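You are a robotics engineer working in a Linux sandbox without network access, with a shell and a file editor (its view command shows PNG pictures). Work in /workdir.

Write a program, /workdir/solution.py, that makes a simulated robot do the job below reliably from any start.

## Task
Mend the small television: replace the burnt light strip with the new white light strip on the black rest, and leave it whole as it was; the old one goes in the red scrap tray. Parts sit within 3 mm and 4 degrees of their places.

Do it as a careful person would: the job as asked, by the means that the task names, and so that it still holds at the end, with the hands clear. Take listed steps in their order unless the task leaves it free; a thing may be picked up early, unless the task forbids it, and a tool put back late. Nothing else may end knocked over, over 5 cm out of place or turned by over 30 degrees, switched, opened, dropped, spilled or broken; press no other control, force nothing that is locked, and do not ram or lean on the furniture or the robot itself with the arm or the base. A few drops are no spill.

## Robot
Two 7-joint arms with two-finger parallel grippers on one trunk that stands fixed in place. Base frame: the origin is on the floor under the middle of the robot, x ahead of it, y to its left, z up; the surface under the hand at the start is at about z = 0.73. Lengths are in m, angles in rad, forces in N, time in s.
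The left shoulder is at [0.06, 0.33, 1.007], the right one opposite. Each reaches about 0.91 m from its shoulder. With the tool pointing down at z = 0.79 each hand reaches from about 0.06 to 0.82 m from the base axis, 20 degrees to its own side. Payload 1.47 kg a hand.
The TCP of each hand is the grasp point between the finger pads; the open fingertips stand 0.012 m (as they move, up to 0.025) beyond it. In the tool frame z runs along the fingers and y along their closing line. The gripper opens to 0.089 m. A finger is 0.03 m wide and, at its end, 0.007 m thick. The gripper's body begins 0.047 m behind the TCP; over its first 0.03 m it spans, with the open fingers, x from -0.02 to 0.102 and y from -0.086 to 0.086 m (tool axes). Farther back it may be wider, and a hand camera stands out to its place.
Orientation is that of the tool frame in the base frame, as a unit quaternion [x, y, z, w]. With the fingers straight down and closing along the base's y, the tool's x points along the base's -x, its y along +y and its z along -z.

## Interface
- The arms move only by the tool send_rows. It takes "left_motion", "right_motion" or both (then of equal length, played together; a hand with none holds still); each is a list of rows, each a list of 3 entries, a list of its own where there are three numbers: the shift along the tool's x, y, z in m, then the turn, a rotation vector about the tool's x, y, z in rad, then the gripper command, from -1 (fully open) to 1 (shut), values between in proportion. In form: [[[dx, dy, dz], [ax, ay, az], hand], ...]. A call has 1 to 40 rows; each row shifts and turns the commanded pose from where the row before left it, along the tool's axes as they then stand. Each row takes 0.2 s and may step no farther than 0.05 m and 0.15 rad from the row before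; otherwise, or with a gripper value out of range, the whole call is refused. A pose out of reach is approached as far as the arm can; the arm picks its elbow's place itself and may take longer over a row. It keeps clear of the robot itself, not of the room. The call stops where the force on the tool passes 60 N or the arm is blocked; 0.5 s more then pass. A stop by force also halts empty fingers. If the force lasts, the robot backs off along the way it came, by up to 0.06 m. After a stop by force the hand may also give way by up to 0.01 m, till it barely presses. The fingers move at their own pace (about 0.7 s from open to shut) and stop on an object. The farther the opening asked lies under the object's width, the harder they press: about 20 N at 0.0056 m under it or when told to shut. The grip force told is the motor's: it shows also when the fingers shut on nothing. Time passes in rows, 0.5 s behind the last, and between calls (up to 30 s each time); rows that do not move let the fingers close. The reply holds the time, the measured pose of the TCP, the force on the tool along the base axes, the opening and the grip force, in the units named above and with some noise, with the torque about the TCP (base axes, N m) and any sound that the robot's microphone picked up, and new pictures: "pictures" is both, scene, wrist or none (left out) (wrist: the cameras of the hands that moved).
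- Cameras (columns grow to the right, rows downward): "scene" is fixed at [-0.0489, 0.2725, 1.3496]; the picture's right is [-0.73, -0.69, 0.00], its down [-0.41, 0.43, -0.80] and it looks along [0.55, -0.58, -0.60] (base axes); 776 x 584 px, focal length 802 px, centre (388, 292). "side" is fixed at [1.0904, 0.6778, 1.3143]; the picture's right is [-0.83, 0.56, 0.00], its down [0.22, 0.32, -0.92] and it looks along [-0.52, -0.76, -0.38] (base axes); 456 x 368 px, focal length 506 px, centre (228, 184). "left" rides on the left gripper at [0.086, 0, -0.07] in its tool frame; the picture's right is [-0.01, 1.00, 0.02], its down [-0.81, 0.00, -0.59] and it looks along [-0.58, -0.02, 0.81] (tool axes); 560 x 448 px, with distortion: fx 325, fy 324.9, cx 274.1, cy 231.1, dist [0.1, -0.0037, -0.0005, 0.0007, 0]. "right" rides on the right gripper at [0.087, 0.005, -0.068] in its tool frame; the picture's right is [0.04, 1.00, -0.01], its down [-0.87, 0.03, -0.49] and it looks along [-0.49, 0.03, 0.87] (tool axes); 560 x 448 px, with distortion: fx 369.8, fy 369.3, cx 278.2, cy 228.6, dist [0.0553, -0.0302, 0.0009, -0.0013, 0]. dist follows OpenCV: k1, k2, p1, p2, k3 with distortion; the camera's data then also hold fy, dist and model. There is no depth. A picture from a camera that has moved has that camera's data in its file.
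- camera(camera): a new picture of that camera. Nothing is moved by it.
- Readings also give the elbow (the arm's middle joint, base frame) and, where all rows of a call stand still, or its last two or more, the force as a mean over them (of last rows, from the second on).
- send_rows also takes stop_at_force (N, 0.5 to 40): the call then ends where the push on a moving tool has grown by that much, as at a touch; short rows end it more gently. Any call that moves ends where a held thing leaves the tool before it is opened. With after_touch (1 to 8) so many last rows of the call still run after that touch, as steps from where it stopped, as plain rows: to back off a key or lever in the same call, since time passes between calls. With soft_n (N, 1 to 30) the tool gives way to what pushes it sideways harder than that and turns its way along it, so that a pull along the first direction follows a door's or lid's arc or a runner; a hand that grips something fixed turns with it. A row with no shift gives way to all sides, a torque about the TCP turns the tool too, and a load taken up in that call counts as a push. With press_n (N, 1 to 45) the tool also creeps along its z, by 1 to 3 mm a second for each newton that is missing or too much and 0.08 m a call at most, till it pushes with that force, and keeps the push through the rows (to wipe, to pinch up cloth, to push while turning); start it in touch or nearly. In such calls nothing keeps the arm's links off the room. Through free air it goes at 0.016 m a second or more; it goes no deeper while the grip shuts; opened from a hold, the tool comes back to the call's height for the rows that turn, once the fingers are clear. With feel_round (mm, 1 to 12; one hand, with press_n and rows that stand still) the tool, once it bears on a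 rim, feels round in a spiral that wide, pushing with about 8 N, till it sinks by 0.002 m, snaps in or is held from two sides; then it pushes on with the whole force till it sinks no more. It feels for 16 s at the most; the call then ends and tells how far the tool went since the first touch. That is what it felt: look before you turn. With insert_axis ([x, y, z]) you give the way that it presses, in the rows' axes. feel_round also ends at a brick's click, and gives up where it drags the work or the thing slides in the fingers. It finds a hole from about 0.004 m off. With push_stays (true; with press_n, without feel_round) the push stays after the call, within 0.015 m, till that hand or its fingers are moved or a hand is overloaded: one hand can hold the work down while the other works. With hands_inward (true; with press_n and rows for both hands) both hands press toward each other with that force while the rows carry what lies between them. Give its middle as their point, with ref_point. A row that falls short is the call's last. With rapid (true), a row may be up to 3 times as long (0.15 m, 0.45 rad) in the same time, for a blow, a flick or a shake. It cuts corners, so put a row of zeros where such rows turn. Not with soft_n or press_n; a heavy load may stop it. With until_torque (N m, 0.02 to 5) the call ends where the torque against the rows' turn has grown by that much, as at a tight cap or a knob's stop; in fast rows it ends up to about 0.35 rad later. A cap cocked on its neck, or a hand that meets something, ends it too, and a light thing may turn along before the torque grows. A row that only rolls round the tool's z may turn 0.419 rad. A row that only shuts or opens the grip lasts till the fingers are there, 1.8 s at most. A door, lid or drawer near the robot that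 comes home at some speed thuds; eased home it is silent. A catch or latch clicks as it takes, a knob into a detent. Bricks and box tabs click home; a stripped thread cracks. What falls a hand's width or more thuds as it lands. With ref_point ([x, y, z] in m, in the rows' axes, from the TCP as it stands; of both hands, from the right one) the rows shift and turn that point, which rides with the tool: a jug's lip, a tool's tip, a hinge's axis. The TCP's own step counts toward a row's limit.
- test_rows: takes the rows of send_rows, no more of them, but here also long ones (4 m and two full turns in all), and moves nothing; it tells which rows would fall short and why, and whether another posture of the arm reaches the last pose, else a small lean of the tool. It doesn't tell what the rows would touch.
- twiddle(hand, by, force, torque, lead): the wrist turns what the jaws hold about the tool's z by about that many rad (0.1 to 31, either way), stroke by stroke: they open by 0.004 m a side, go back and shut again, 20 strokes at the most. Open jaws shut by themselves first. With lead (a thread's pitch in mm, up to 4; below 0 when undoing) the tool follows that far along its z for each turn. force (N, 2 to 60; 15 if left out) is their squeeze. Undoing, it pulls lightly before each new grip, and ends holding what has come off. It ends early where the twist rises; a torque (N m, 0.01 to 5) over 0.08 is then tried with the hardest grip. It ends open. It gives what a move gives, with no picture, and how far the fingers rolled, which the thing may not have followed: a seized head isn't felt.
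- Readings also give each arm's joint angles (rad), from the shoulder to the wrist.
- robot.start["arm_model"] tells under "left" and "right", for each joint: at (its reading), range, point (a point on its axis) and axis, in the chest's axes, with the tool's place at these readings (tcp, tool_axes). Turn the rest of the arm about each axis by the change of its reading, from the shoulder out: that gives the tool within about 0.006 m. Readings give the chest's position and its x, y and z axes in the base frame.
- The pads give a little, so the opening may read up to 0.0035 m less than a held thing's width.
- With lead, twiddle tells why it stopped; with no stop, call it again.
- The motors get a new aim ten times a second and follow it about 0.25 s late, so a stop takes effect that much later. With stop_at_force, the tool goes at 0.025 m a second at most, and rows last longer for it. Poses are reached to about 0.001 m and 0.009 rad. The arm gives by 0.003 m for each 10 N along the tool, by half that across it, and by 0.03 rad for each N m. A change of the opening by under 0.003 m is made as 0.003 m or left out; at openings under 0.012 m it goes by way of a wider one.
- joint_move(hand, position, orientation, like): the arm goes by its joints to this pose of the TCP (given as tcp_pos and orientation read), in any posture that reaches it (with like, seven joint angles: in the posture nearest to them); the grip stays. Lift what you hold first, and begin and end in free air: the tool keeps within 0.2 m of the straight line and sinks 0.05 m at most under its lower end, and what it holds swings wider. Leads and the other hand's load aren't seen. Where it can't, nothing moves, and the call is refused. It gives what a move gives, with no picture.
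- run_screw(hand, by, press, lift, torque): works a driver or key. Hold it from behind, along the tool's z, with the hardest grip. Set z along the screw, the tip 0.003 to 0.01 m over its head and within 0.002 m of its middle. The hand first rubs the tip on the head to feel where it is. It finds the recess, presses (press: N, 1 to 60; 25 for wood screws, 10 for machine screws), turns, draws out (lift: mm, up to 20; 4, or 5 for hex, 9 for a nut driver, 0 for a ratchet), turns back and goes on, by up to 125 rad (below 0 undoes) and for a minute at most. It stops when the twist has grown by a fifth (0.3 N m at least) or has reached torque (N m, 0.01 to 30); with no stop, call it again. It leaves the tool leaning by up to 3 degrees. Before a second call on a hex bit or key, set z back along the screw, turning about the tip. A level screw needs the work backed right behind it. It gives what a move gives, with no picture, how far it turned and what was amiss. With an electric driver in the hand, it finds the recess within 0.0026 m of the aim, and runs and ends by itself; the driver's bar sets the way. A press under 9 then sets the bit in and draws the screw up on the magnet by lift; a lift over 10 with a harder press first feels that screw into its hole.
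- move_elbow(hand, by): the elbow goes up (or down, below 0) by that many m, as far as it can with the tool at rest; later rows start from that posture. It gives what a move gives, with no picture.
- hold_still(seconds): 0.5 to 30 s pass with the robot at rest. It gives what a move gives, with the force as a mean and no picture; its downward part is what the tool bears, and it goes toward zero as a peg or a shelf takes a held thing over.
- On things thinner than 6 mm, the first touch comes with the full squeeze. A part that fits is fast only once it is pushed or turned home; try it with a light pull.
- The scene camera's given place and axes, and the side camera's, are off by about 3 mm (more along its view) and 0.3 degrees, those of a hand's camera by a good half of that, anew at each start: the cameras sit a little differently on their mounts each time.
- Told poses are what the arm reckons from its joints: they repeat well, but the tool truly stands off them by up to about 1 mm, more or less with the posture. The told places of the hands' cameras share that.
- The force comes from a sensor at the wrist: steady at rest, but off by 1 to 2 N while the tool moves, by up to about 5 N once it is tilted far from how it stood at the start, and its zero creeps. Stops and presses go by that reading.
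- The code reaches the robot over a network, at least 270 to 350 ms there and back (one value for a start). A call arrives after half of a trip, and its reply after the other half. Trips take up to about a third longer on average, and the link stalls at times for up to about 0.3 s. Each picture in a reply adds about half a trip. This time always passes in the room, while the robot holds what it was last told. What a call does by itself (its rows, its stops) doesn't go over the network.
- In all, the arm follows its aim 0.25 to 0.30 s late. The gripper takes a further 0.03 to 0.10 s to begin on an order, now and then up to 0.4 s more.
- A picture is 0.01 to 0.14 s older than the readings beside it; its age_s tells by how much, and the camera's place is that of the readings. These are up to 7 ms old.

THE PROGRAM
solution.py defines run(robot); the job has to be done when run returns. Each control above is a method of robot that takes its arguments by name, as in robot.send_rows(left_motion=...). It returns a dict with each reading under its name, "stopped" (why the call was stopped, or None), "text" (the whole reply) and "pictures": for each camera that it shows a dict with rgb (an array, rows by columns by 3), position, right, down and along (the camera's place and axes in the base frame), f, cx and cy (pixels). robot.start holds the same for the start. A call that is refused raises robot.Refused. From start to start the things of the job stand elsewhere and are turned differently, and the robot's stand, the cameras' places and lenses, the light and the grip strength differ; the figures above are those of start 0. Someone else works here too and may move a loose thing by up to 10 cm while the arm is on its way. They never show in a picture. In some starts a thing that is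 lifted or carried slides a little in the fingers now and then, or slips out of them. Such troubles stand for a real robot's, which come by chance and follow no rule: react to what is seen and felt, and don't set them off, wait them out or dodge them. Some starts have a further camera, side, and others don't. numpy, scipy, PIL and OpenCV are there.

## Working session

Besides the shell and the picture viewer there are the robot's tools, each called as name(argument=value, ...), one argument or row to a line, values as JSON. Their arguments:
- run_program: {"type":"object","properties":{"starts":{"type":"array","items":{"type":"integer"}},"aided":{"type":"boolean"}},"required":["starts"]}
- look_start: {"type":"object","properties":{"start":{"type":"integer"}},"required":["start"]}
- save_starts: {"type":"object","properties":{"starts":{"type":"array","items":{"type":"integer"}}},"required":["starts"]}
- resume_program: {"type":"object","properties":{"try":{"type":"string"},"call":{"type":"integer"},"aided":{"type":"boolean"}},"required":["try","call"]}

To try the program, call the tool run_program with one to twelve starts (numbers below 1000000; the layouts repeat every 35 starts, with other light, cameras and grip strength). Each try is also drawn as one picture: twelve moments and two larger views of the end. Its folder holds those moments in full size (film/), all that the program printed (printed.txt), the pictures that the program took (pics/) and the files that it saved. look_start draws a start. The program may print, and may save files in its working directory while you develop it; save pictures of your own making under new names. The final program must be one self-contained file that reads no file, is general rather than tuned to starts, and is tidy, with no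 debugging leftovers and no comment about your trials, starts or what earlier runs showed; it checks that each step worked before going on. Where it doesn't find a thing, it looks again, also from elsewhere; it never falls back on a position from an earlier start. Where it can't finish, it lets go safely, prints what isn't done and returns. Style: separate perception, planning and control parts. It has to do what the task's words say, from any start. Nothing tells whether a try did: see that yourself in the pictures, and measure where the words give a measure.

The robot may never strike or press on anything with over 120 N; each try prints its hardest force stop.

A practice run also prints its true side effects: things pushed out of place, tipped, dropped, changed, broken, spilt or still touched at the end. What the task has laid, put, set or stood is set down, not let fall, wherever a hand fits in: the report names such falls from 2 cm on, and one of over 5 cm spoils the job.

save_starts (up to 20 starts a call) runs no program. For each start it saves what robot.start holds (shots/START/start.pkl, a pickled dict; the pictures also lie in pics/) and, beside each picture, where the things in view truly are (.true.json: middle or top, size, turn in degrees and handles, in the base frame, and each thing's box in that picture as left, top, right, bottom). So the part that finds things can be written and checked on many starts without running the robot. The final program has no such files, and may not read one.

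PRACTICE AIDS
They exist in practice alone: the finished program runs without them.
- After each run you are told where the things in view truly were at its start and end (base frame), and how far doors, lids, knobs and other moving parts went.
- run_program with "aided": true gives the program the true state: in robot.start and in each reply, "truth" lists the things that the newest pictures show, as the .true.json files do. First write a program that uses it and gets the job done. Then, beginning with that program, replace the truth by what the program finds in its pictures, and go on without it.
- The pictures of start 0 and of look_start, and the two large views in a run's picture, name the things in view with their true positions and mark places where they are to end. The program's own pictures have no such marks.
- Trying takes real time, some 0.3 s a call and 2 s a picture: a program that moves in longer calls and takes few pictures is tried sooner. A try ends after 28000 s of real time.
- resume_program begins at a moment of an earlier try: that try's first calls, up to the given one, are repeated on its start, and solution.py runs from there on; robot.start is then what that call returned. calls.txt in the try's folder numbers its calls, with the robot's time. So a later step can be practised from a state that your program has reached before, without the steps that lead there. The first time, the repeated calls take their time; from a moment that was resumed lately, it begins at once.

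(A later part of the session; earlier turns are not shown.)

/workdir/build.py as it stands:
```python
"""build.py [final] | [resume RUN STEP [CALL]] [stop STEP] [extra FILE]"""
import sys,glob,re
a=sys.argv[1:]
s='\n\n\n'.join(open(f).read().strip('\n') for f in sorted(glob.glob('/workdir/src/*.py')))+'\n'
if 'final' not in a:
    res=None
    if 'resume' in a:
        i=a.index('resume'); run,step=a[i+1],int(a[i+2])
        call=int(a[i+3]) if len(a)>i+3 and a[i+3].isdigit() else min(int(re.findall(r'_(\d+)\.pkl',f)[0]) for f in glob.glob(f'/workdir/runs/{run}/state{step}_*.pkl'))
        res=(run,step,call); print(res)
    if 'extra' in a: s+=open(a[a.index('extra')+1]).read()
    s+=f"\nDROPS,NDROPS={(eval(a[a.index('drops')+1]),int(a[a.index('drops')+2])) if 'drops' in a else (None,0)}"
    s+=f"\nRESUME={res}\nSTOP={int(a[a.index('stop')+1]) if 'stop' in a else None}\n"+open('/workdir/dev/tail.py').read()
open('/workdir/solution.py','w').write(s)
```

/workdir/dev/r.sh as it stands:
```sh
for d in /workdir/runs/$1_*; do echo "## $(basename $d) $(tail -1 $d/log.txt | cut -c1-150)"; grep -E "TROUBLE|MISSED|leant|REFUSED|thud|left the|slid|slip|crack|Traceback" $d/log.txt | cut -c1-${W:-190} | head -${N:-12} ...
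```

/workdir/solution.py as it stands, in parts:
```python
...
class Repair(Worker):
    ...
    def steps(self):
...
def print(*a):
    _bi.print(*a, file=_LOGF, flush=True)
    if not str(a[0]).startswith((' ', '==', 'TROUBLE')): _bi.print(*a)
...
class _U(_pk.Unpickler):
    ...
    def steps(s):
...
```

View /tmp/a.png

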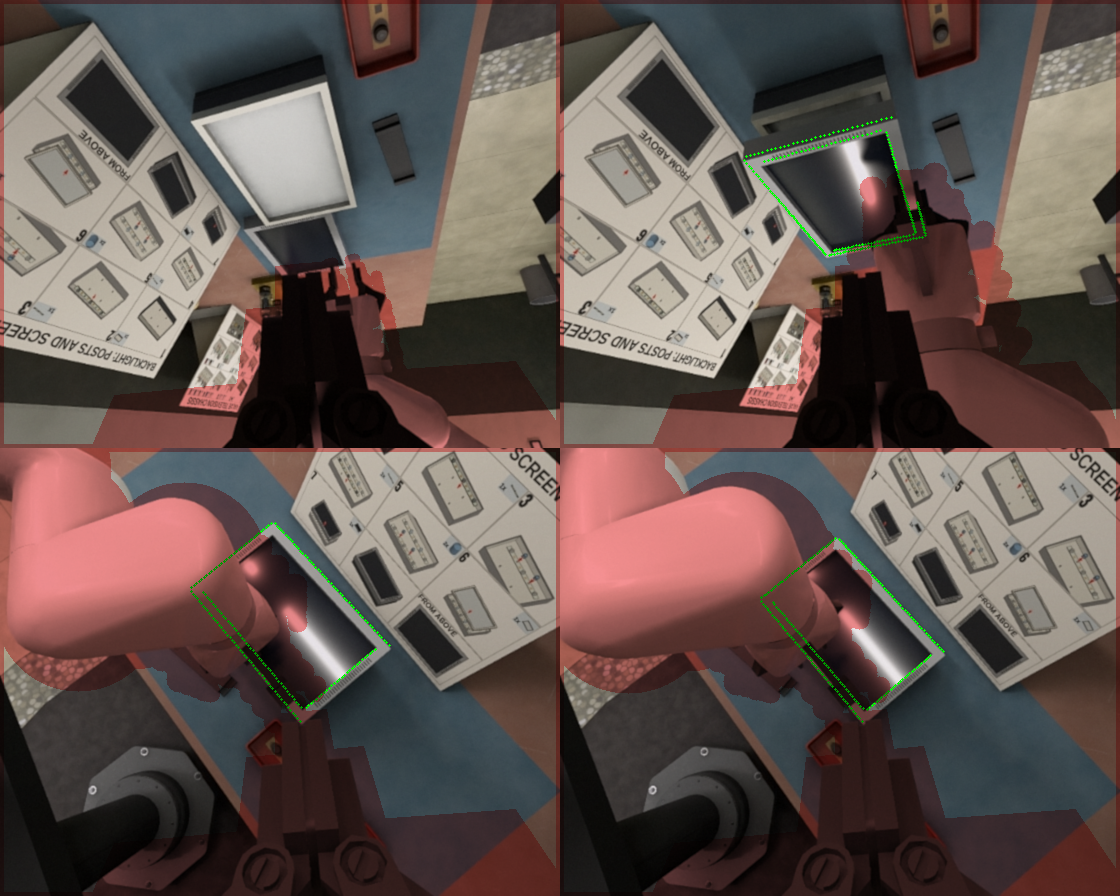

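```bash
cd /workdir && awk '/== step 10 /{p=1} /== step 11 /{p=0} p' runs/046_start55/log.txt | cut -c1-170 | head -36; echo; awk '/== step 12 /{p=1} /== step 13 /{p=0} p' runs/046_start68/log.txt | cut -c1-170 | head -50
```

```text
== step 10 press on the second post: call 161 t346 cpu 34
  162 send_ r2 t348 p[0.6032, -0.0426, 0.8844] F[0.5, -0.4, 0.6] w0.0276 q3=-0.07 q7=1.94 
  163 joint r t350 p[0.5802, -0.1635, 0.8842] F[-0.2, -0.2, 1.0] w0.0276 q3=-0.01 q7=1.79 
  164 send_ r2 t352 p[0.5796, -0.165, 0.8387] F[0.3, -0.2, 0.9] w0.0276 q3=-0.01 q7=1.78 
  165 look right
     saw case [ 0.571  -0.0904  0.7759] [ 5.6 -0.   0. ] size 0.9662 n86 1.00 moved [-0.5 -1.5  0.4] ERR [ 0.  -0.4  0.6] -0.4
     saw post [ 0.5791 -0.1659  0.7506] [ 5.2 -0.   0. ] size 0.9662 n38 1.00 moved [-0.2  0.4 -0. ] ERR [0.1 0.1 0.5] -0.8
  166 send_ r2 t354 p[0.5792, -0.1655, 0.7975] F[0.1, 0.0, 1.0] w0.0276 q3=-0.01 q7=1.78 
  167 send_ r13 t357 p[0.5792, -0.1661, 0.7791] F[0.4, 0.1, 1.1] w0.0276 q3=-0.01 q7=1.77 
  168 send_ r2 t359 p[0.5794, -0.1662, 0.7791] F[0.39, -0.25, 0.98] w0.0137 q3=-0.01 q7=1.77 
  169 send_ r5 t361 p[0.6118, -0.13, 0.7942] F[0.7, -0.1, 0.7] w0.0127 q3=-0.01 q7=1.82 
  170 send_ r1 t362 p[0.6121, -0.1299, 0.7944] F[0.1, -0.1, 0.9] w0.0000 q3=-0.01 q7=1.82 ['stopped in row 1 (right hand): the held thing left the tool; the commanded pos
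  171 send_ r2 t363 p[0.6121, -0.1298, 0.7944] F[0.42, -0.22, 1.21] w0.0281 q3=-0.01 q7=1.82 
  172 send_ r3 t365 p[0.6123, -0.1294, 0.8545] F[0.5, 0.0, 0.8] w0.0281 q3=-0.02 q7=1.82 
  173 send_ r1 t367 p[0.6122, -0.1292, 0.8844] F[0.4, -0.5, 0.8] w0.0281 q3=-0.02 q7=1.82 
  174 joint r t369 p[0.4784, -0.0588, 0.9098] F[0.7, -0.3, 0.7] w0.0281 q3=0.03 q7=1.91 
  175 look right
     saw case [ 0.5693 -0.0898  0.7754] [ 5.8 -0.   0. ] size 0.9662 n170 0.95 moved [-1.8  0.6 -0.5] ERR [-1.7 -1.8  0.1] -0.2
  176 send_ r4 t372 p[0.5347, -0.1184, 0.8354] F[0.2, -0.2, 0.5] w0.0281 q3=-0.03 q7=1.33 
  177 look right
  178 send_ r11 t376 p[0.6051, -0.1451, 0.8505] F[-0.3, 0.1, 1.1] w0.0281 q3=0.02 q7=1.61 
  179 look right
TROUBLE press on the second post -> the post isn't between the fingers
Couldn't press on the second post: the post isn't between the fingers.
  180 send_ l9 t381 p[0.3473, 0.4168, 1.0794] F[0.2, 0.0, -0.4] w0.0000 q3=-0.01 q7=-1.56 
  181 send_ r11 t384 p[0.3461, -0.2426, 1.0794] F[0.2, 0.2, 1.0] w0.0281 q3=0.03 q7=1.55 
== step 10 press on the second post: call 181 t384 cpu 37
  182 joint r t395 p[0.6138, -0.1559, 0.887] F[0.1, 0.5, 0.8] w0.0281 q3=-0.01 q7=1.24 
  183 send_ r2 t397 p[0.614, -0.156, 0.84] F[-0.2, -0.3, 1.5] w0.0281 q3=-0.00 q7=1.20 
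  184 send_ r2 t398 p[0.6139, -0.1562, 0.7977] F[0.4, 0.0, 0.9] w0.0281 q3=0.00 q7=1.17 
  185 send_ r13 t402 p[0.6136, -0.156, 0.7799] F[0.2, 0.2, 1.1] w0.0281 q3=0.01 q7=1.15 
  186 send_ r2 t403 p[0.6137, -0.1561, 0.7801] F[0.15, 0.24, 1.05] w0.0132 q3=0.01 q7=1.15 
  187 send_ r13 t407 p[0.5744, -0.16, 0.7915] F[0.7, 0.0, 0.6] w0.0132 q3=-0.48 q7=2.22 
  188 send_ r10 t409 p[0.5741, -0.1603, 0.7826] F[0.5, 0.0, 1.1] w0.0132 q3=-0.48 q7=2.23 ['touch']
     short post -0.4
  189 send_ r2 t411 p[0.5741, -0.1603, 0.7826] F[0.5, 0.01, 0.61] w0.0283 q3=-0.48 q7=2.23 

== step 12 put back the screen: call 236 t510 cpu 32
  237 send_ l1 t512 p[0.4571, 0.0022, 0.8698] F[-0.3, -0.4, -0.3] w0.0308 q3=0.24 q7=2.24 
  238 send_ l2 t513 p[0.4574, 0.002, 0.87] F[-0.2, -0.38, -0.17] w0.0356 q3=0.24 q7=2.24 
  239 joint l t516 p[0.4911, 0.3461, 0.8703] F[-0.1, -0.5, -0.2] w0.0356 q3=0.03 q7=0.15 
  240 send_ l2 t518 p[0.4915, 0.3454, 0.8332] F[-0.4, -0.6, 0.2] w0.0356 q3=0.03 q7=0.15 
  241 send_ r4 t520 p[0.5832, -0.1381, 1.0816] F[0.6, -0.5, 0.0] w0.0288 q3=0.09 q7=1.42 
  242 look right
     saw diffuser [ 0.5343 -0.0041  0.7785] [-4.4  0.1  0.3] size 1.0187 n194 1.00 moved [-0.5 -0.3 -0.1] ERR [0.3 1.9 0.8] -0.4
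  243 look left
     saw screen [0.5059 0.2685 0.7572] [-79.3  -0.4   0.2] size 1.0187 n102 1.00 moved [ 0.2 -0.1  1.5] ERR [1.  0.6 0.4] -0.3
  244 send_ l2 t522 p[0.4913, 0.345, 0.7931] F[0.3, -0.4, -0.3] w0.0356 q3=0.02 q7=0.17 
  245 send_ l17 t526 p[0.4918, 0.3449, 0.7724] F[-0.1, -0.4, 0.3] w0.0356 q3=0.02 q7=0.17 ['touch']
  246 send_ l1 t528 p[0.4916, 0.345, 0.7738] F[-0.1, -0.6, 0.0] w0.0356 q3=0.02 q7=0.17 
  247 send_ l2 t529 p[0.4916, 0.345, 0.7738] F[-0.14, -0.56, -0.05] w0.0000 q3=0.02 q7=0.17 
  248 send_ l2 t531 p[0.4916, 0.345, 0.7738] F[-0.16, -0.56, -0.04] w0.0360 q3=0.02 q7=0.17 
  249 send_ l3 t532 p[0.4913, 0.3449, 0.834] F[-0.2, 0.0, -0.3] w0.0360 q3=0.03 q7=0.16 
  250 send_ l2 t534 p[0.4907, 0.3449, 0.871] F[-0.3, -0.4, -0.2] w0.0360 q3=0.03 q7=0.16 
  251 joint l t536 p[0.3411, 0.3153, 1.1341] F[-0.1, -0.4, 0.2] w0.0360 q3=-0.01 q7=-0.69 
  252 look left
     saw screen [0.5192 0.3414 0.756 ] [-77.3   0.1  -0.4] size 1.0187 n158 1.00 moved [-0.  0.  0.] ERR [-0.9 -0.7 -0.8] -0.3
  253 send_ l8 t542 p[0.4961, 0.3692, 0.9944] F[0.0, -0.4, 0.1] w0.0360 q3=-0.31 q7=-1.56 
  254 look left
     saw screen [0.5195 0.3429 0.7562] [-77.2  -0.1  -0.1] size 1.0187 n161 1.00 moved [0. 0. 0.] ERR [-0.5  0.9 -0.6] -0.2
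TROUBLE put back the screen -> the screen isn't between the fingers
Couldn't put back the screen: the screen isn't between the fingers.
  255 joint l t546 p[0.3545, 0.3857, 1.0667] F[0.2, -0.1, -0.2] w0.0360 q3=-0.02 q7=-1.56 
  256 send_ r8 t549 p[0.3541, -0.2748, 1.0655] F[0.6, -0.2, -0.1] w0.0288 q3=0.06 q7=1.53 
== step 12 put back the screen: call 256 t549 cpu 38
  257 joint l t552 p[0.503, 0.4193, 0.8706] F[0.1, -0.5, 0.1] w0.0360 q3=0.01 q7=0.02 
  258 send_ l2 t553 p[0.5027, 0.4191, 0.8343] F[0.2, 0.0, -0.2] w0.0360 q3=0.01 q7=0.02 
  259 send_ r6 t556 p[0.529, -0.1768, 1.0051] F[0.6, 0.1, 0.3] w0.0288 q3=-0.03 q7=1.45 
  260 look right
     saw diffuser [ 0.5349 -0.0049  0.7783] [-4.5  0.1  0.2] size 1.0187 n230 1.00 moved [ 0.6 -0.8 -0.1] ERR [0.9 1.1 0.7] -0.5
  261 look left
     saw screen [0.521  0.3422 0.7568] [-77.2  -0.3   0.1] size 1.0187 n101 1.00 moved [ 1.4 -0.7  0.6] ERR [1.  0.3 0.1] -0.2
  262 send_ l2 t558 p[0.5039, 0.4188, 0.7929] F[-0.1, -0.4, -0.2] w0.0360 q3=0.01 q7=0.04 
  263 send_ l17 t562 p[0.5037, 0.4188, 0.7724] F[0.3, -0.3, 0.1] w0.0360 q3=0.00 q7=0.04 ['touch']
  264 send_ l1 t563 p[0.5035, 0.4185, 0.7739] F[-0.1, -0.2, 0.0] w0.0360 q3=0.00 q7=0.04 
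  265 send_ l2 t565 p[0.5035, 0.4186, 0.7739] F[-0.02, -0.17, 0.23] w0.0140 q3=0.00 q7=0.04 
  266 send_ l33 t572 p[0.4568, 0.0015, 0.8502] F[-0.2, -0.2, -1.2] w0.0140 q3=0.36 q7=2.29 
  267 look right
     saw screen [ 0.5356 -0.0042  0.8342] [-4.8  0.6  0. ] size 1.0187 n166 0.97 moved [0.7 0.7 1. ] ERR [0.7 0.8 0.4] 0.2
  268 send_ l3 t574 p[0.4557, 0.0007, 0.8311] F[-0.1, -0.3, -1.1] w0.0140 q3=0.35 q7=2.30 
  269 look right
     saw screen [ 0.5352 -0.0049  0.8146] [-4.5  0.   0.1] size 1.0187 n167 0.96 moved [ 0.5 -0.2 -0. ] ERR [1.2 1.1 0.8] -0.5
  270 send_ l1 t576 p[0.4556, 0.0007, 0.8284] F[0.0, 0.0, -1.5] w0.0140 q3=0.35 q7=2.30 
  271 look right
     saw screen [ 0.5344 -0.0045  0.8115] [-4.5 -0.   0.1] size 1.0187 n167 0.96 moved [-0.6  0.4 -0.3] ERR [1.4 1.5 0.8] -0.5
  272 send_ l1 t578 p[0.4568, 0.0002, 0.8282] F[-0.1, -0.1, -1.5] w0.0140 q3=0.35 q7=2.30 
  273 send_ l19 t582 p[0.4564, 0.0004, 0.8074] F[0.1, -0.2, 0.1] w0.0140 q3=0.34 q7=2.32 ['touch']
```

```bash
cd /workdir && cat src/10_geometry.py; for s in 51 55 58 62; do echo "# $s"; awk '/== step 2 /{p=1} /== step 3 /{p=0} p' runs/046_start$s/log.txt | awk '/short/{q++} q==1' | cut -c1-140 | grep send_ | sed -n '7,30p'; done
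```

```text
import contextlib
import functools
import itertools
from dataclasses import dataclass

import cv2
import numpy as np
from scipy import fft
from scipy.spatial import ConvexHull
from scipy.spatial.distance import cdist
from scipy.spatial.transform import Rotation

# =============================================================================
# Geometry: poses are 4 x 4 matrices, lengths are in m
# =============================================================================

X, Y, Z = np.eye(3)
HANDS = ("left", "right")
SIDE = {"left": 1.0, "right": -1.0}
OTHER = {"left": "right", "right": "left"}
FULL_OPENING = 0.0889
FINGER_HALF_WIDTH = 0.015


def pose_of(rotation, position):
    pose = np.eye(4)
    pose[:3, :3], pose[:3, 3] = rotation, position
    return pose


def shift(x=0.0, y=0.0, z=0.0):
    return pose_of(np.eye(3), (x, y, z))


def turn(axis, angle=1.0):
    return pose_of(cv2.Rodrigues(np.asarray(axis, float) * angle)[0], (0, 0, 0))


def turn_about(point, axis, angle):
    return shift(*point) @ turn(axis, angle) @ shift(*-point)


def inverse(pose):
    return pose_of(pose[:3, :3].T, -pose[:3, :3].T @ pose[:3, 3])


def apply(pose, points):
    return np.asarray(points) @ pose[:3, :3].T + pose[:3, 3]


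def rotation_vector(rotation):
    return Rotation.from_matrix(rotation[:3, :3]).as_rotvec()


def yaw_of(pose):
    return np.arctan2(-pose[0, 1], pose[1, 1])


def tilt_of(pose):
    return np.arccos(np.clip(pose[2, 2], -1, 1))


def level(position, yaw):
    return shift(*position) @ turn(Z, yaw)


def unit(vectors):
    return vectors / np.maximum(np.linalg.norm(vectors, axis=-1, keepdims=True), 1e-12)


def difference(pose, other):
    """Distance and angle between two poses."""
    return (np.linalg.norm(pose[:3, 3] - other[:3, 3]),
            np.linalg.norm(rotation_vector(inverse(pose) @ other)))


def facing(pose, like):
    """Of the two alike-looking poses of a symmetric part, the one turned most like `like`."""
    return pose if pose[:3, 1] @ like[:3, 1] >= 0 else pose @ turn(Z, np.pi)


def raised(pose, height):
    return shift(z=height) @ pose


def between(pose, other, share):
    turned = pose @ turn(rotation_vector(inverse(pose) @ other), share)
    return pose_of(turned[:3, :3], (1 - share) * pose[:3, 3] + share * other[:3, 3])


def steps_between(pose, other, count):
    return [between(pose, other, share) for share in np.linspace(0, 1, count + 1)]


def box_corners(xs, ys, zs):
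    return np.array(list(itertools.product(xs, ys, zs)), float)


def box_surface(box, spacing):
    """Points all over the faces of an (xs, ys, zs) box."""
    points = box_corners(*(np.linspace(low, high, int((high - low) / spacing) + 2) for low, high in box))
    return points[np.isclose(points[:, :, None], np.array(box)).any((1, 2))]


def grown(box, margin):
    return np.array(box) + (-margin, margin)


def tip_length(opening):
    """How far the fingertips stand beyond the TCP; they swing on 55 mm links."""
    return np.sqrt(0.055 ** 2 - (opening / 2 - 0.009) ** 2) - 0.030


def hand_boxes(opening):
    """A hand's shape in the tool frame as (xs, ys, zs) boxes: six for the fingers, then camera and body."""
    pad, tip, half = opening / 2, tip_length(opening), FINGER_HALF_WIDTH
    fingers = [((-half, half), sorted((side * pad, side * (pad + thickness))), zs) for side in (1, -1)
               for thickness, zs in ((0.007, (tip - 0.018, tip)), (0.015, (tip - 0.04, tip - 0.018)),
                                     (0.042, (-0.077, tip - 0.04)))]
    return fingers + [((0.055, 0.115), (-0.028, 0.028), (-0.11, -0.05)), ((0.04, 0.1), (-0.02, 0.02), (-0.17, -0.11)),
                      ((-0.06, 0.04), (-0.065, 0.065), (-0.18, -0.077)), ((-0.02, 0.02), (-0.05, 0.05), (-0.077, -0.047))]


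@functools.lru_cache
def hand_points(opening, spacing):
    return np.vstack([box_surface(box, spacing) for box in hand_boxes(opening)])


def finger_balls(opening):
    """Rows of x, y, z and radius that cover the fingers, in the tool frame."""
    return np.insert(np.vstack([box_surface(box, 0.015) for box in hand_boxes(opening)[:6]]), 3, 0.007, axis=1)


def downward(yaw, lean=0.0):
    """A tool that points down, leaning about its closing line; a positive lean lifts the camera's side."""
    return turn(Z, yaw) @ turn(Y, np.pi + lean)


class Trouble(Exception):
    """A step can't be done, or it didn't work."""

# 51
  31 send_ l2 t83 p[0.5563, -0.1379, 0.8258] F[-0.2, -0.1, 0.2] w0.0360 q3=-0.02 q7=2.00  [0.0, -0.03, 0.0]
  32 send_ l16 t87 p[0.556, -0.1378, 0.8042] F[-0.2, 0.2, 0.1] w0.0360 q3=-0.02 q7=2.00 ['touch'] [-0.04, -0.03, 0.0]
  33 send_ l1 t88 p[0.5559, -0.1378, 0.8051] F[-0.2, 0.0, -0.3] w0.0360 q3=-0.02 q7=2.00  [0.0, -0.02, 0.0]
  34 send_ l2 t90 p[0.5558, -0.1379, 0.8053] F[-0.54, 0.27, -0.2] w0.0141 q3=-0.02 q7=2.00  [0.0, -0.01, 0.01]
  35 send_ l5 t92 p[0.5548, -0.1372, 0.8076] F[0.87, -0.89, -3.48] w0.0141 q3=-0.03 q7=2.01  [0.02, 0.15, -0.05]
  36 send_ l5 t93 p[0.5555, -0.1376, 0.8082] F[-0.42, 0.06, -3.38] w0.0141 q3=-0.03 q7=2.01  [0.06, 0.21, -0.01]
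  37 send_ l5 t95 p[0.555, -0.1372, 0.8115] F[-0.05, 0.15, -3.44] w0.0141 q3=-0.03 q7=2.01  [0.03, 0.15, -0.01]
  38 send_ l5 t97 p[0.5554, -0.1368, 0.8146] F[1.97, -1.21, -4.01] w0.0141 q3=-0.03 q7=2.01  [0.05, 0.19, -0.02]
  39 send_ l5 t99 p[0.556, -0.1375, 0.8153] F[-0.16, -0.1, -3.62] w0.0141 q3=-0.03 q7=2.01  [0.1, 0.23, 0.0]
  40 send_ l5 t101 p[0.5557, -0.1377, 0.8186] F[-0.14, -0.01, -3.62] w0.0141 q3=-0.03 q7=2.01  [0.09, 0.21, -0.01]
  41 send_ l5 t103 p[0.5562, -0.1375, 0.8215] F[-0.16, -0.19, -3.69] w0.0141 q3=-0.03 q7=2.01  [0.08, 0.22, 0.0]
  42 send_ l5 t105 p[0.5559, -0.1371, 0.8248] F[-0.05, -0.09, -3.56] w0.0141 q3=-0.03 q7=2.01  [0.1, 0.22, 0.0]
  43 send_ l5 t107 p[0.5557, -0.1379, 0.8279] F[-0.16, -0.1, -3.5] w0.0141 q3=-0.03 q7=2.01  [0.09, 0.22, -0.01]
  44 send_ l5 t108 p[0.5559, -0.1377, 0.8316] F[-0.08, -0.12, -3.51] w0.0141 q3=-0.03 q7=2.01  [0.11, 0.25, 0.0]
  45 send_ l5 t110 p[0.5557, -0.1371, 0.834] F[-0.01, -0.09, -3.55] w0.0141 q3=-0.03 q7=2.01  [0.1, 0.23, 0.0]
  46 send_ l5 t112 p[0.5555, -0.1377, 0.8375] F[-0.17, -0.13, -3.59] w0.0141 q3=-0.03 q7=2.01  [0.1, 0.24, -0.01]
  47 send_ l24 t119 p[0.669, 0.1841, 0.814] F[-0.3, -0.3, -3.5] w0.0144 q3=0.10 q7=0.23  [0.29, -0.06, -0.01]
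  48 send_ l1 t120 p[0.6691, 0.1842, 0.8139] F[-0.1, -0.4, -3.7] w0.0144 q3=0.10 q7=0.23  [0.31, -0.03, 0.0]
  49 send_ l30 t127 p[0.6697, 0.1837, 0.7726] F[0.1, -0.2, -0.2] w0.0141 q3=0.09 q7=0.23 ['touch'] [0.02, -0.01, -0.04]
# 55
  35 send_ r2 t89 p[0.4982, -0.0972, 0.8163] F[-0.11, -0.09, 0.24] w0.0132 q3=-0.07 q7=1.94  [0.01, -0.04, -0.02]
  36 send_ r5 t91 p[0.4972, -0.0975, 0.8191] F[0.12, 0.21, -1.34] w0.0132 q3=-0.08 q7=1.96  [-0.08, 0.16, -0.02]
  37 send_ r5 t93 p[0.4979, -0.0979, 0.8223] F[0.42, 0.2, -1.51] w0.0132 q3=-0.08 q7=1.96  [-0.04, 0.2, 0.01]
  38 send_ r5 t95 p[0.4974, -0.0971, 0.825] F[0.18, 0.22, -1.4] w0.0132 q3=-0.08 q7=1.96  [-0.05, 0.15, -0.02]
  39 send_ r5 t96 p[0.4979, -0.0975, 0.8292] F[-0.27, 0.17, -1.31] w0.0132 q3=-0.08 q7=1.96  [-0.04, 0.09, -0.01]
  40 send_ r5 t98 p[0.4975, -0.0975, 0.8316] F[-0.1, 0.04, -1.71] w0.0132 q3=-0.08 q7=1.96  [-0.03, 0.11, -0.01]
  41 send_ r5 t100 p[0.4972, -0.0975, 0.8346] F[0.29, 0.12, -1.35] w0.0132 q3=-0.08 q7=1.96  [-0.02, 0.17, -0.01]
  42 send_ r5 t102 p[0.4977, -0.0979, 0.8375] F[0.01, 0.29, -1.56] w0.0132 q3=-0.08 q7=1.96  [-0.09, 0.11, -0.02]
  43 send_ r5 t104 p[0.4976, -0.0971, 0.8406] F[0.13, -0.14, -1.71] w0.0132 q3=-0.08 q7=1.96  [0.0, 0.15, -0.01]
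  44 send_ r5 t106 p[0.4981, -0.0976, 0.8436] F[-0.14, 0.1, -1.33] w0.0132 q3=-0.08 q7=1.96  [-0.03, 0.1, -0.01]
  45 send_ r5 t108 p[0.4979, -0.0975, 0.8463] F[-0.14, 0.0, -1.47] w0.0132 q3=-0.08 q7=1.96  [-0.01, 0.11, -0.02]
  46 send_ l1 t110 p[0.4859, 0.151, 0.8804] F[-0.6, 0.9, 0.4] w0.0000 q3=-0.02 q7=-0.68  [-0.03, -0.06, 0.05]
  48 send_ r17 t117 p[0.4703, 0.2033, 0.8219] F[-0.3, 0.3, -1.4] w0.0132 q3=0.03 q7=2.41  [-0.04, 0.08, -0.02]
  49 send_ r1 t118 p[0.4704, 0.2015, 0.8222] F[-0.4, 0.2, -1.7] w0.0132 q3=0.03 q7=2.40  [-0.08, 0.07, -0.01]
  50 send_ r29 t125 p[0.47, 0.2025, 0.7844] F[-0.3, 0.1, -0.8] w0.0132 q3=0.02 q7=2.41 ['touch'] [0.01, 0.04, -0.01]
# 58
  30 send_ r2 t69 p[0.6162, -0.169, 0.8145] F[-0.1, -0.03, 0.19] w0.0148 q3=-0.04 q7=2.17  [0.01, 0.12, 0.0]
  31 send_ r5 t71 p[0.6155, -0.1684, 0.8175] F[-1.23, 0.13, -1.48] w0.0148 q3=-0.05 q7=2.19  [0.07, 0.18, 0.04]
  32 send_ r5 t73 p[0.6157, -0.1685, 0.8204] F[0.27, -0.02, -1.38] w0.0148 q3=-0.05 q7=2.19  [0.04, 0.16, -0.01]
  33 send_ r5 t75 p[0.6153, -0.1685, 0.8231] F[0.46, 0.18, -1.36] w0.0148 q3=-0.05 q7=2.19  [0.02, 0.19, 0.0]
  34 send_ r5 t77 p[0.6159, -0.1683, 0.8242] F[0.31, 0.08, -1.32] w0.0148 q3=-0.05 q7=2.19  [0.04, 0.17, 0.0]
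  35 send_ r5 t78 p[0.6162, -0.1681, 0.8276] F[-0.05, 0.08, -1.5] w0.0148 q3=-0.05 q7=2.19  [0.06, 0.19, 0.03]
  36 send_ r5 t80 p[0.6168, -0.1678, 0.8309] F[0.07, -0.13, -1.35] w0.0148 q3=-0.05 q7=2.19  [0.1, 0.15, 0.02]
  37 send_ r5 t82 p[0.6173, -0.168, 0.8333] F[0.19, -0.19, -1.44] w0.0148 q3=-0.05 q7=2.19  [0.08, 0.15, 0.0]
  38 send_ r5 t84 p[0.6173, -0.168, 0.8364] F[0.16, -0.18, -1.47] w0.0148 q3=-0.05 q7=2.19  [0.06, 0.13, 0.0]
  39 send_ r5 t86 p[0.6177, -0.1682, 0.8398] F[0.09, -0.16, -1.42] w0.0148 q3=-0.05 q7=2.19  [0.05, 0.12, 0.0]
  40 send_ r5 t88 p[0.6183, -0.1681, 0.8428] F[0.15, -0.08, -1.22] w0.0148 q3=-0.06 q7=2.19  [0.05, 0.12, 0.0]
  41 send_ r5 t90 p[0.6181, -0.1681, 0.8463] F[0.05, -0.11, -1.37] w0.0148 q3=-0.06 q7=2.19  [0.07, 0.12, -0.01]
  42 send_ l1 t92 p[0.7217, 0.072, 0.8727] F[0.2, -0.6, 0.1] w0.0000 q3=0.00 q7=-0.33  [0.03, 0.01, -0.02]
  44 send_ r20 t99 p[0.6841, 0.0019, 0.8162] F[0.2, 0.0, -1.3] w0.0148 q3=0.20 q7=0.91  [-0.1, 0.07, 0.0]
  45 send_ r1 t101 p[0.6837, 0.0016, 0.8153] F[0.3, 0.0, -1.3] w0.0148 q3=0.20 q7=0.91  [-0.1, 0.08, 0.0]
  46 send_ r29 t108 p[0.6843, 0.0015, 0.7787] F[0.3, -0.4, 0.9] w0.0148 q3=0.20 q7=0.90 ['touch'] [-0.04, 0.19, 0.09]
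# 62
  31 send_ l2 t84 p[0.6084, 0.1278, 0.8121] F[-0.27, -0.11, -0.06] w0.0136 q3=-0.05 q7=2.10  [-0.01, -0.04, 0.01]
  32 send_ l5 t86 p[0.6081, 0.1278, 0.8154] F[0.03, 0.05, -0.92] w0.0136 q3=-0.06 q7=2.12  [-0.06, 0.07, 0.0]
  33 send_ l5 t87 p[0.6078, 0.1281, 0.819] F[-0.07, -0.06, -0.91] w0.0136 q3=-0.06 q7=2.12  [-0.03, 0.05, 0.0]
  34 send_ l5 t89 p[0.6073, 0.1278, 0.8217] F[0.0, -0.05, -1.02] w0.0136 q3=-0.06 q7=2.12  [0.0, 0.07, 0.0]
  35 send_ l5 t91 p[0.6075, 0.1285, 0.8248] F[-0.45, -0.16, -1.03] w0.0136 q3=-0.06 q7=2.12  [0.02, 0.08, -0.01]
  36 send_ l5 t93 p[0.6082, 0.1279, 0.8276] F[0.11, -0.06, -1.02] w0.0136 q3=-0.06 q7=2.12  [0.01, 0.05, 0.01]
  37 send_ l5 t95 p[0.6079, 0.1279, 0.831] F[-0.02, -0.04, -0.95] w0.0136 q3=-0.06 q7=2.12  [0.01, 0.04, 0.01]
  38 send_ l5 t97 p[0.6077, 0.1279, 0.8336] F[0.09, -0.22, -0.96] w0.0136 q3=-0.06 q7=2.12  [0.02, 0.09, -0.01]
  39 send_ l5 t99 p[0.6081, 0.1283, 0.8365] F[0.07, -0.1, -0.97] w0.0136 q3=-0.06 q7=2.12  [-0.04, 0.05, 0.0]
  40 send_ l5 t101 p[0.6084, 0.1277, 0.8398] F[0.03, -0.13, -0.99] w0.0136 q3=-0.06 q7=2.12  [0.0, 0.08, 0.0]
  41 send_ l5 t102 p[0.6088, 0.1284, 0.8426] F[0.03, -0.07, -1.0] w0.0136 q3=-0.06 q7=2.12  [-0.02, 0.06, 0.01]
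  42 send_ l16 t107 p[0.6, 0.4197, 0.8157] F[0.0, -0.5, -1.1] w0.0136 q3=-0.20 q7=1.53  [0.05, 0.06, 0.0]
  43 send_ l1 t108 p[0.6002, 0.4205, 0.8157] F[-0.1, 0.0, -1.3] w0.0136 q3=-0.19 q7=1.53  [-0.01, 0.03, 0.0]
  44 send_ l29 t114 p[0.6002, 0.4208, 0.7796] F[-0.1, -0.1, 0.1] w0.0136 q3=-0.18 q7=1.51 ['touch'] [-0.11, -0.02, 0.03]
```

```bash
cd /workdir && python - <<'E'
s=open('src/10_geometry.py').read()
head='''"""Replace the burnt light strip of a small television that lies on its back.

The screen is pried off and laid aside with the diffuser on it. The two posts that hold the burnt strip are pulled
and stood in the case, the strip goes into the scrap tray, the new one onto the pins, and all is put back till it clicks.

The file has six parts: geometry, perception (pictures to poses), planning (grips, views and paths),
control (the robot's calls), skills (which join those three and check the outcome), and the job's steps.
"""
'''
if not s.startswith('"""'): open('src/10_geometry.py','w').write(head+s)
E
python build.py final && python - <<'E'
import ast,re
s=open('/workdir/solution.py').read()
t=ast.parse(s)
names=[n.name for n in ast.walk(t) if isinstance(n,(ast.FunctionDef,ast.ClassDef))]
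for n in t.body:
    if isinstance(n,ast.Assign):
        for x in ast.walk(n.targets[0]):
            if isinstance(x,ast.Name): names.append(x.id)
for n in set(names):
    if len(re.findall(r'\b'+n+r'\b',s))<2: print('unused',n)
print(len(s.split('\n')),max(map(len,s.split('\n'))))
E
```

```text
unused __add__
unused __getitem__
unused run
2205 136
```

run_program(
  starts=[71,72,73,74,75,76,77,78,79,80,81,83],
)

```text
start 71: the program ran to its end; ended at 460 s after 233 calls; force stops 0; side effects: none; picture: runs/047_start71/film.png
truly, at the start (base frame, m): small television case middle [0.639, -0.284, 0.755], turned -98.0 degrees; white light strip middle [0.512, -0.067, 0.752], turned 91.0 degrees; silver-framed screen middle [0.639, -0.284, 0.784], turned -98.0 degrees; scrap top [0.452, -0.355, 0.739], turned -97.0 degrees; black rest middle [0.507, -0.081, 0.741], turned -95.0 degrees; red scrap tray middle [0.452, -0.355, 0.747], turned -97.0 degrees
truly, at the end (base frame, m): small television case middle [0.638, -0.283, 0.755], turned -98.0 degrees; white light strip middle [0.678, -0.288, 0.753], turned 82.0 degrees; silver-framed screen middle [0.638, -0.283, 0.784], turned -98.0 degrees; burnt light strip middle [0.453, -0.354, 0.744], turned -98.0 degrees; scrap top [0.452, -0.355, 0.739], turned -97.0 degrees; red scrap tray middle [0.452, -0.355, 0.747], turned -97.0 degrees; black rest middle [0.507, -0.081, 0.741], turned -95.0 degrees

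start 72: the program ran to its end; ended at 464 s after 231 calls; force stops 0; side effects: none; picture: runs/047_start72/film.png
truly, at the start (base frame, m): small television case middle [0.643, 0.061, 0.75], turned -99.0 degrees; white light strip middle [0.497, 0.156, 0.748], turned -93.0 degrees; silver-framed screen middle [0.643, 0.061, 0.779], turned -99.0 degrees; scrap top [0.5, -0.241, 0.734], turned -111.0 degrees; red scrap tray middle [0.5, -0.241, 0.742], turned -111.0 degrees; black rest middle [0.497, 0.156, 0.737], turned -93.0 degrees; red valve middle [0.709, 0.53, 0.767], turned -150.0 degrees
truly, at the end (base frame, m): small television case middle [0.646, 0.059, 0.75], turned -99.0 degrees; white light strip middle [0.607, 0.064, 0.748], turned -98.0 degrees; silver-framed screen middle [0.646, 0.059, 0.779], turned -99.0 degrees; burnt light strip middle [0.502, -0.24, 0.739], turned -111.0 degrees; scrap top [0.5, -0.241, 0.734], turned -111.0 degrees; red scrap tray middle [0.5, -0.241, 0.742], turned -111.0 degrees; black rest middle [0.497, 0.156, 0.737], turned -93.0 degrees

start 73: the program ran to its end; ended at 475 s after 227 calls; force stops 0; side effects: none; picture: runs/047_start73/film.png
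truly, at the start (base frame, m): small television case middle [0.585, 0.028, 0.748], turned -82.0 degrees; white light strip middle [0.355, 0.228, 0.744], turned 90.0 degrees; silver-framed screen middle [0.585, 0.028, 0.778], turned -82.0 degrees; scrap top [0.416, -0.174, 0.732], turned -77.0 degrees; red scrap tray middle [0.416, -0.174, 0.739], turned -77.0 degrees; black rest middle [0.361, 0.239, 0.733], turned -79.0 degrees
truly, at the end (base frame, m): small television case middle [0.587, 0.026, 0.748], turned -82.0 degrees; white light strip middle [0.547, 0.02, 0.746], turned 98.0 degrees; silver-framed screen middle [0.587, 0.026, 0.778], turned -82.0 degrees; burnt light strip middle [0.416, -0.175, 0.737], turned -77.0 degrees; scrap top [0.417, -0.173, 0.732], turned -77.0 degrees; red scrap tray middle [0.417, -0.173, 0.739], turned -77.0 degrees; black rest middle [0.361, 0.239, 0.733], turned -79.0 degrees

start 74: the program ran to its end; ended at 467 s after 239 calls; force stops 0; side effects: none; picture: runs/047_start74/film.png
truly, at the start (base frame, m): small television case middle [0.553, 0.081, 0.741], turned -79.0 degrees; white light strip middle [0.392, 0.128, 0.739], turned -89.0 degrees; silver-framed screen middle [0.553, 0.081, 0.767], turned -79.0 degrees; scrap top [0.41, -0.175, 0.727], turned -79.0 degrees; red scrap tray middle [0.41, -0.175, 0.733], turned -79.0 degrees; black rest middle [0.392, 0.128, 0.729], turned -89.0 degrees; backlight leaflet middle [0.764, 0.15, 0.846], turned -86.0 degrees; red valve middle [0.58, 0.591, 0.763], turned -99.0 degrees; tall glass valve middle [0.638, 0.602, 0.779], turned -109.0 degrees
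truly, at the end (base frame, m): small television case middle [0.554, 0.082, 0.741], turned -79.0 degrees; white light strip middle [0.588, 0.088, 0.739], turned -79.0 degrees; silver-framed screen middle [0.554, 0.082, 0.767], turned -79.0 degrees; burnt light strip middle [0.411, -0.175, 0.731], turned -79.0 degrees; scrap top [0.41, -0.175, 0.727], turned -79.0 degrees; red scrap tray middle [0.41, -0.175, 0.733], turned -79.0 degrees; red valve middle [0.58, 0.591, 0.763], turned -99.0 degrees; black rest middle [0.392, 0.128, 0.729], turned -89.0 degrees; black metal valve middle [0.568, 0.647, 0.761], turned -39.0 degrees

start 75: the program ran to its end; ended at 509 s after 244 calls; force stops 0; side effects: none; picture: runs/047_start75/film.png
truly, at the start (base frame, m): small television case middle [0.576, -0.046, 0.745], turned -103.0 degrees; white light strip middle [0.402, 0.085, 0.742], turned -121.0 degrees; silver-framed screen middle [0.576, -0.046, 0.774], turned -103.0 degrees; scrap top [0.338, -0.249, 0.73], turned -102.0 degrees; black rest middle [0.399, 0.061, 0.732], turned -106.0 degrees; red scrap tray middle [0.338, -0.249, 0.737], turned -102.0 degrees; backlight leaflet middle [0.822, -0.012, 0.85], turned -99.0 degrees
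truly, at the end (base frame, m): small television case middle [0.576, -0.044, 0.745], turned -103.0 degrees; white light strip middle [0.614, -0.053, 0.743], turned -103.0 degrees; silver-framed screen middle [0.576, -0.044, 0.774], turned -103.0 degrees; burnt light strip middle [0.338, -0.252, 0.735], turned -102.0 degrees; scrap top [0.338, -0.249, 0.73], turned -102.0 degrees; red scrap tray middle [0.338, -0.249, 0.737], turned -102.0 degrees; black rest middle [0.399, 0.06, 0.732], turned -106.0 degrees
Couldn't put back the diffuser: the diffuser isn't between the fingers.

start 76: the program ran to its end; ended at 742 s after 311 calls; force stops 0; side effects: none; picture: runs/047_start76/film.png
truly, at the start (base frame, m): small television case middle [0.487, 0.049, 0.742], turned -89.0 degrees; white light strip middle [0.334, 0.058, 0.738], turned -94.0 degrees; silver-framed screen middle [0.487, 0.049, 0.77], turned -89.0 degrees; scrap top [0.323, -0.28, 0.726], turned -101.0 degrees; red scrap tray middle [0.323, -0.28, 0.733], turned -101.0 degrees; black rest middle [0.334, 0.058, 0.728], turned -94.0 degrees; backlight leaflet middle [0.707, -0.035, 0.849], turned -86.0 degrees
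truly, at the end (base frame, m): small television case middle [0.486, 0.048, 0.742], turned -88.0 degrees; white light strip middle [0.446, 0.046, 0.739], turned -89.0 degrees; silver-framed screen middle [0.486, 0.048, 0.77], turned -88.0 degrees; burnt light strip middle [0.323, -0.282, 0.731], turned -101.0 degrees; scrap top [0.323, -0.281, 0.726], turned -101.0 degrees; red scrap tray middle [0.323, -0.281, 0.733], turned -101.0 degrees
Couldn't take off the screen: the left hand can't make way.
Couldn't fit the new strip: the left hand can't make way.
Couldn't press on the second post: the post doesn't click.

start 77: the program ran to its end; ended at 550 s after 312 calls; force stops 0; side effects: none; picture: runs/047_start77/film.png
truly, at the start (base frame, m): small television case middle [0.563, -0.136, 0.755], turned -101.0 degrees; white light strip middle [0.402, -0.053, 0.753], turned -86.0 degrees; silver-framed screen middle [0.563, -0.136, 0.782], turned -101.0 degrees; scrap top [0.362, -0.305, 0.741], turned -99.0 degrees; black rest middle [0.402, -0.053, 0.742], turned -86.0 degrees; red scrap tray middle [0.362, -0.305, 0.748], turned -99.0 degrees; backlight leaflet middle [0.799, -0.122, 0.867], turned -98.0 degrees
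truly, at the end (base frame, m): small television case middle [0.562, -0.14, 0.755], turned -102.0 degrees; white light strip middle [0.599, -0.147, 0.753], turned -101.0 degrees; silver-framed screen middle [0.562, -0.14, 0.782], turned -102.0 degrees; burnt light strip middle [0.363, -0.304, 0.745], turned -98.0 degrees; scrap top [0.362, -0.305, 0.741], turned -99.0 degrees; red scrap tray middle [0.362, -0.305, 0.748], turned -99.0 degrees; black rest middle [0.402, -0.053, 0.742], turned -86.0 degrees
Couldn't put back the diffuser: the diffuser doesn't go into its seat.

start 78: the program ran to its end; ended at 538 s after 265 calls; force stops 0; side effects: none; picture: runs/047_start78/film.png
truly, at the start (base frame, m): small television case middle [0.584, 0.114, 0.752], turned -73.0 degrees; white light strip middle [0.383, 0.106, 0.75], turned 95.0 degrees; silver-framed screen middle [0.584, 0.114, 0.778], turned -73.0 degrees; scrap top [0.455, -0.116, 0.738], turned -73.0 degrees; red scrap tray middle [0.455, -0.116, 0.745], turned -73.0 degrees; black rest middle [0.384, 0.116, 0.74], turned -87.0 degrees; backlight leaflet middle [0.812, 0.184, 0.867], turned -76.0 degrees; red valve middle [0.598, 0.623, 0.774], turned -98.0 degrees
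truly, at the end (base frame, m): small television case middle [0.588, 0.112, 0.752], turned -72.0 degrees; white light strip middle [0.554, 0.101, 0.75], turned 108.0 degrees; silver-framed screen middle [0.588, 0.112, 0.778], turned -72.0 degrees; burnt light strip middle [0.454, -0.119, 0.743], turned -73.0 degrees; scrap top [0.455, -0.116, 0.738], turned -73.0 degrees; red scrap tray middle [0.455, -0.116, 0.745], turned -73.0 degrees; black rest middle [0.384, 0.116, 0.74], turned -87.0 degrees
Couldn't take off the screen: the screen isn't between the fingers.

start 79: the program ran to its end; ended at 491 s after 233 calls; force stops 0; side effects: none; picture: runs/047_start79/film.png
truly, at the start (base frame, m): small television case middle [0.713, 0.17, 0.756], turned -72.0 degrees; white light strip middle [0.523, 0.205, 0.753], turned 99.0 degrees; silver-framed screen middle [0.713, 0.17, 0.785], turned -72.0 degrees; scrap top [0.577, -0.16, 0.74], turned -76.0 degrees; red scrap tray middle [0.577, -0.16, 0.748], turned -76.0 degrees; black rest middle [0.525, 0.188, 0.742], turned -84.0 degrees
truly, at the end (base frame, m): small television case middle [0.712, 0.171, 0.756], turned -72.0 degrees; white light strip middle [0.751, 0.183, 0.754], turned 108.0 degrees; silver-framed screen middle [0.712, 0.171, 0.785], turned -73.0 degrees; burnt light strip middle [0.578, -0.161, 0.745], turned -76.0 degrees; scrap top [0.577, -0.16, 0.74], turned -76.0 degrees; black rest middle [0.525, 0.188, 0.742], turned -84.0 degrees; red scrap tray middle [0.577, -0.16, 0.748], turned -76.0 degrees

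start 80: the program ran to its end; ended at 458 s after 223 calls; force stops 0; side effects: none; picture: runs/047_start80/film.png
truly, at the start (base frame, m): small television case middle [0.658, -0.046, 0.742], turned -93.0 degrees; white light strip middle [0.463, 0.118, 0.739], turned 95.0 degrees; silver-framed screen middle [0.658, -0.046, 0.77], turned -93.0 degrees; scrap top [0.478, -0.214, 0.726], turned -85.0 degrees; red scrap tray middle [0.478, -0.214, 0.733], turned -85.0 degrees; black rest middle [0.466, 0.134, 0.728], turned -93.0 degrees
truly, at the end (base frame, m): small television case middle [0.657, -0.046, 0.742], turned -93.0 degrees; white light strip middle [0.696, -0.049, 0.739], turned 87.0 degrees; silver-framed screen middle [0.657, -0.046, 0.77], turned -93.0 degrees; burnt light strip middle [0.479, -0.215, 0.731], turned -80.0 degrees; scrap top [0.478, -0.214, 0.726], turned -85.0 degrees; red scrap tray middle [0.478, -0.214, 0.733], turned -85.0 degrees; black rest middle [0.466, 0.134, 0.728], turned -93.0 degrees

start 81: the program ran to its end; ended at 573 s after 260 calls; force stops 0; side effects: none; picture: runs/047_start81/film.png
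truly, at the start (base frame, m): small television case middle [0.625, 0.103, 0.755], turned -93.0 degrees; white light strip middle [0.443, 0.159, 0.754], turned -73.0 degrees; silver-framed screen middle [0.625, 0.103, 0.782], turned -93.0 degrees; scrap top [0.46, -0.185, 0.74], turned -87.0 degrees; red scrap tray middle [0.46, -0.185, 0.747], turned -87.0 degrees; black rest middle [0.443, 0.159, 0.743], turned -73.0 degrees
truly, at the end (base frame, m): small television case middle [0.624, 0.103, 0.755], turned -92.0 degrees; white light strip middle [0.587, 0.105, 0.753], turned -92.0 degrees; silver-framed screen middle [0.624, 0.103, 0.782], turned -92.0 degrees; burnt light strip middle [0.46, -0.184, 0.745], turned -86.0 degrees; scrap top [0.46, -0.185, 0.74], turned -87.0 degrees; red scrap tray middle [0.46, -0.185, 0.747], turned -87.0 degrees; black rest middle [0.443, 0.159, 0.743], turned -73.0 degrees
Couldn't press on the first post: the post doesn't click.

start 83: the program ran to its end; ended at 489 s after 248 calls; force stops 0; side effects: none; picture: runs/047_start83/film.png
truly, at the start (base frame, m): small television case middle [0.523, 0.18, 0.754], turned -80.0 degrees; white light strip middle [0.353, 0.158, 0.747], turned -83.0 degrees; silver-framed screen middle [0.523, 0.18, 0.782], turned -80.0 degrees; scrap top [0.463, -0.139, 0.739], turned -90.0 degrees; red scrap tray middle [0.463, -0.139, 0.746], turned -90.0 degrees; black rest middle [0.371, 0.158, 0.74], turned -91.0 degrees; backlight leaflet middle [0.824, 0.21, 0.863], turned -57.0 degrees
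truly, at the end (base frame, m): small television case middle [0.527, 0.178, 0.754], turned -80.0 degrees; white light strip middle [0.566, 0.185, 0.752], turned -79.0 degrees; silver-framed screen middle [0.527, 0.178, 0.782], turned -80.0 degrees; burnt light strip middle [0.464, -0.139, 0.743], turned -90.0 degrees; scrap top [0.463, -0.139, 0.739], turned -90.0 degrees; red scrap tray middle [0.463, -0.139, 0.746], turned -90.0 degrees; black rest middle [0.37, 0.158, 0.74], turned -91.0 degrees
```

```bash
cd /workdir && cp solution.py final_047.py && ls runs/047_start76 && head -12 runs/047_start76/calls.txt | cut -c1-200; grep -il "lean" runs/047_*/*.txt runs/031_start3/*.txt runs/041*/calls.txt; grep -h leant runs/041*/log.txt | head -3 | cut -c1-300; grep -hE "thud|left the" runs/047_*/calls.txt | cut -c1-200 | head
```

```text
calls.txt
film
film.png
pics
printed.txt
solution.py
1 7.2 s joint_move
2 7.6 s camera
3 9.5 s joint_move
4 9.9 s camera
5 11.0 s camera
6 20.9 s send_rows
7 23.2 s joint_move
8 24.4 s send_rows
9 27.0 s send_rows
10 30.3 s joint_move
11 30.7 s camera
12 32.2 s send_rows
runs/031_start3/log.txt
  214 send_ r6 t484 p[0.4035, -0.2772, 0.9681] F[0.3, 0.3, 0.2] w0.0301 q3=-0.20 q7=1.65 ['the right forearm leant on something, up to 27 N', 'stops so far: 1', 'stopped in row 4 (right hand): the arm was blocked; the commanded pose is now the measured one']
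  236 send_ r6 t530 p[0.4142, -0.2757, 0.9485] F[0.2, 0.2, 0.1] w0.0301 q3=-0.22 q7=1.65 ['the right forearm leant on something, up to 26 N', 'stops so far: 2', 'stopped in row 4 (right hand): the arm was blocked; the commanded pose is now the measured one']
  258 send_ r6 t574 p[0.4077, -0.2776, 0.9589] F[0.4, 0.0, 0.0] w0.0301 q3=-0.19 q7=1.65 ['the right forearm leant on something, up to 23 N', 'stops so far: 3', 'stopped in row 4 (right hand): the arm was blocked (forearm on something outside); the commanded pose is now the measured one']
```

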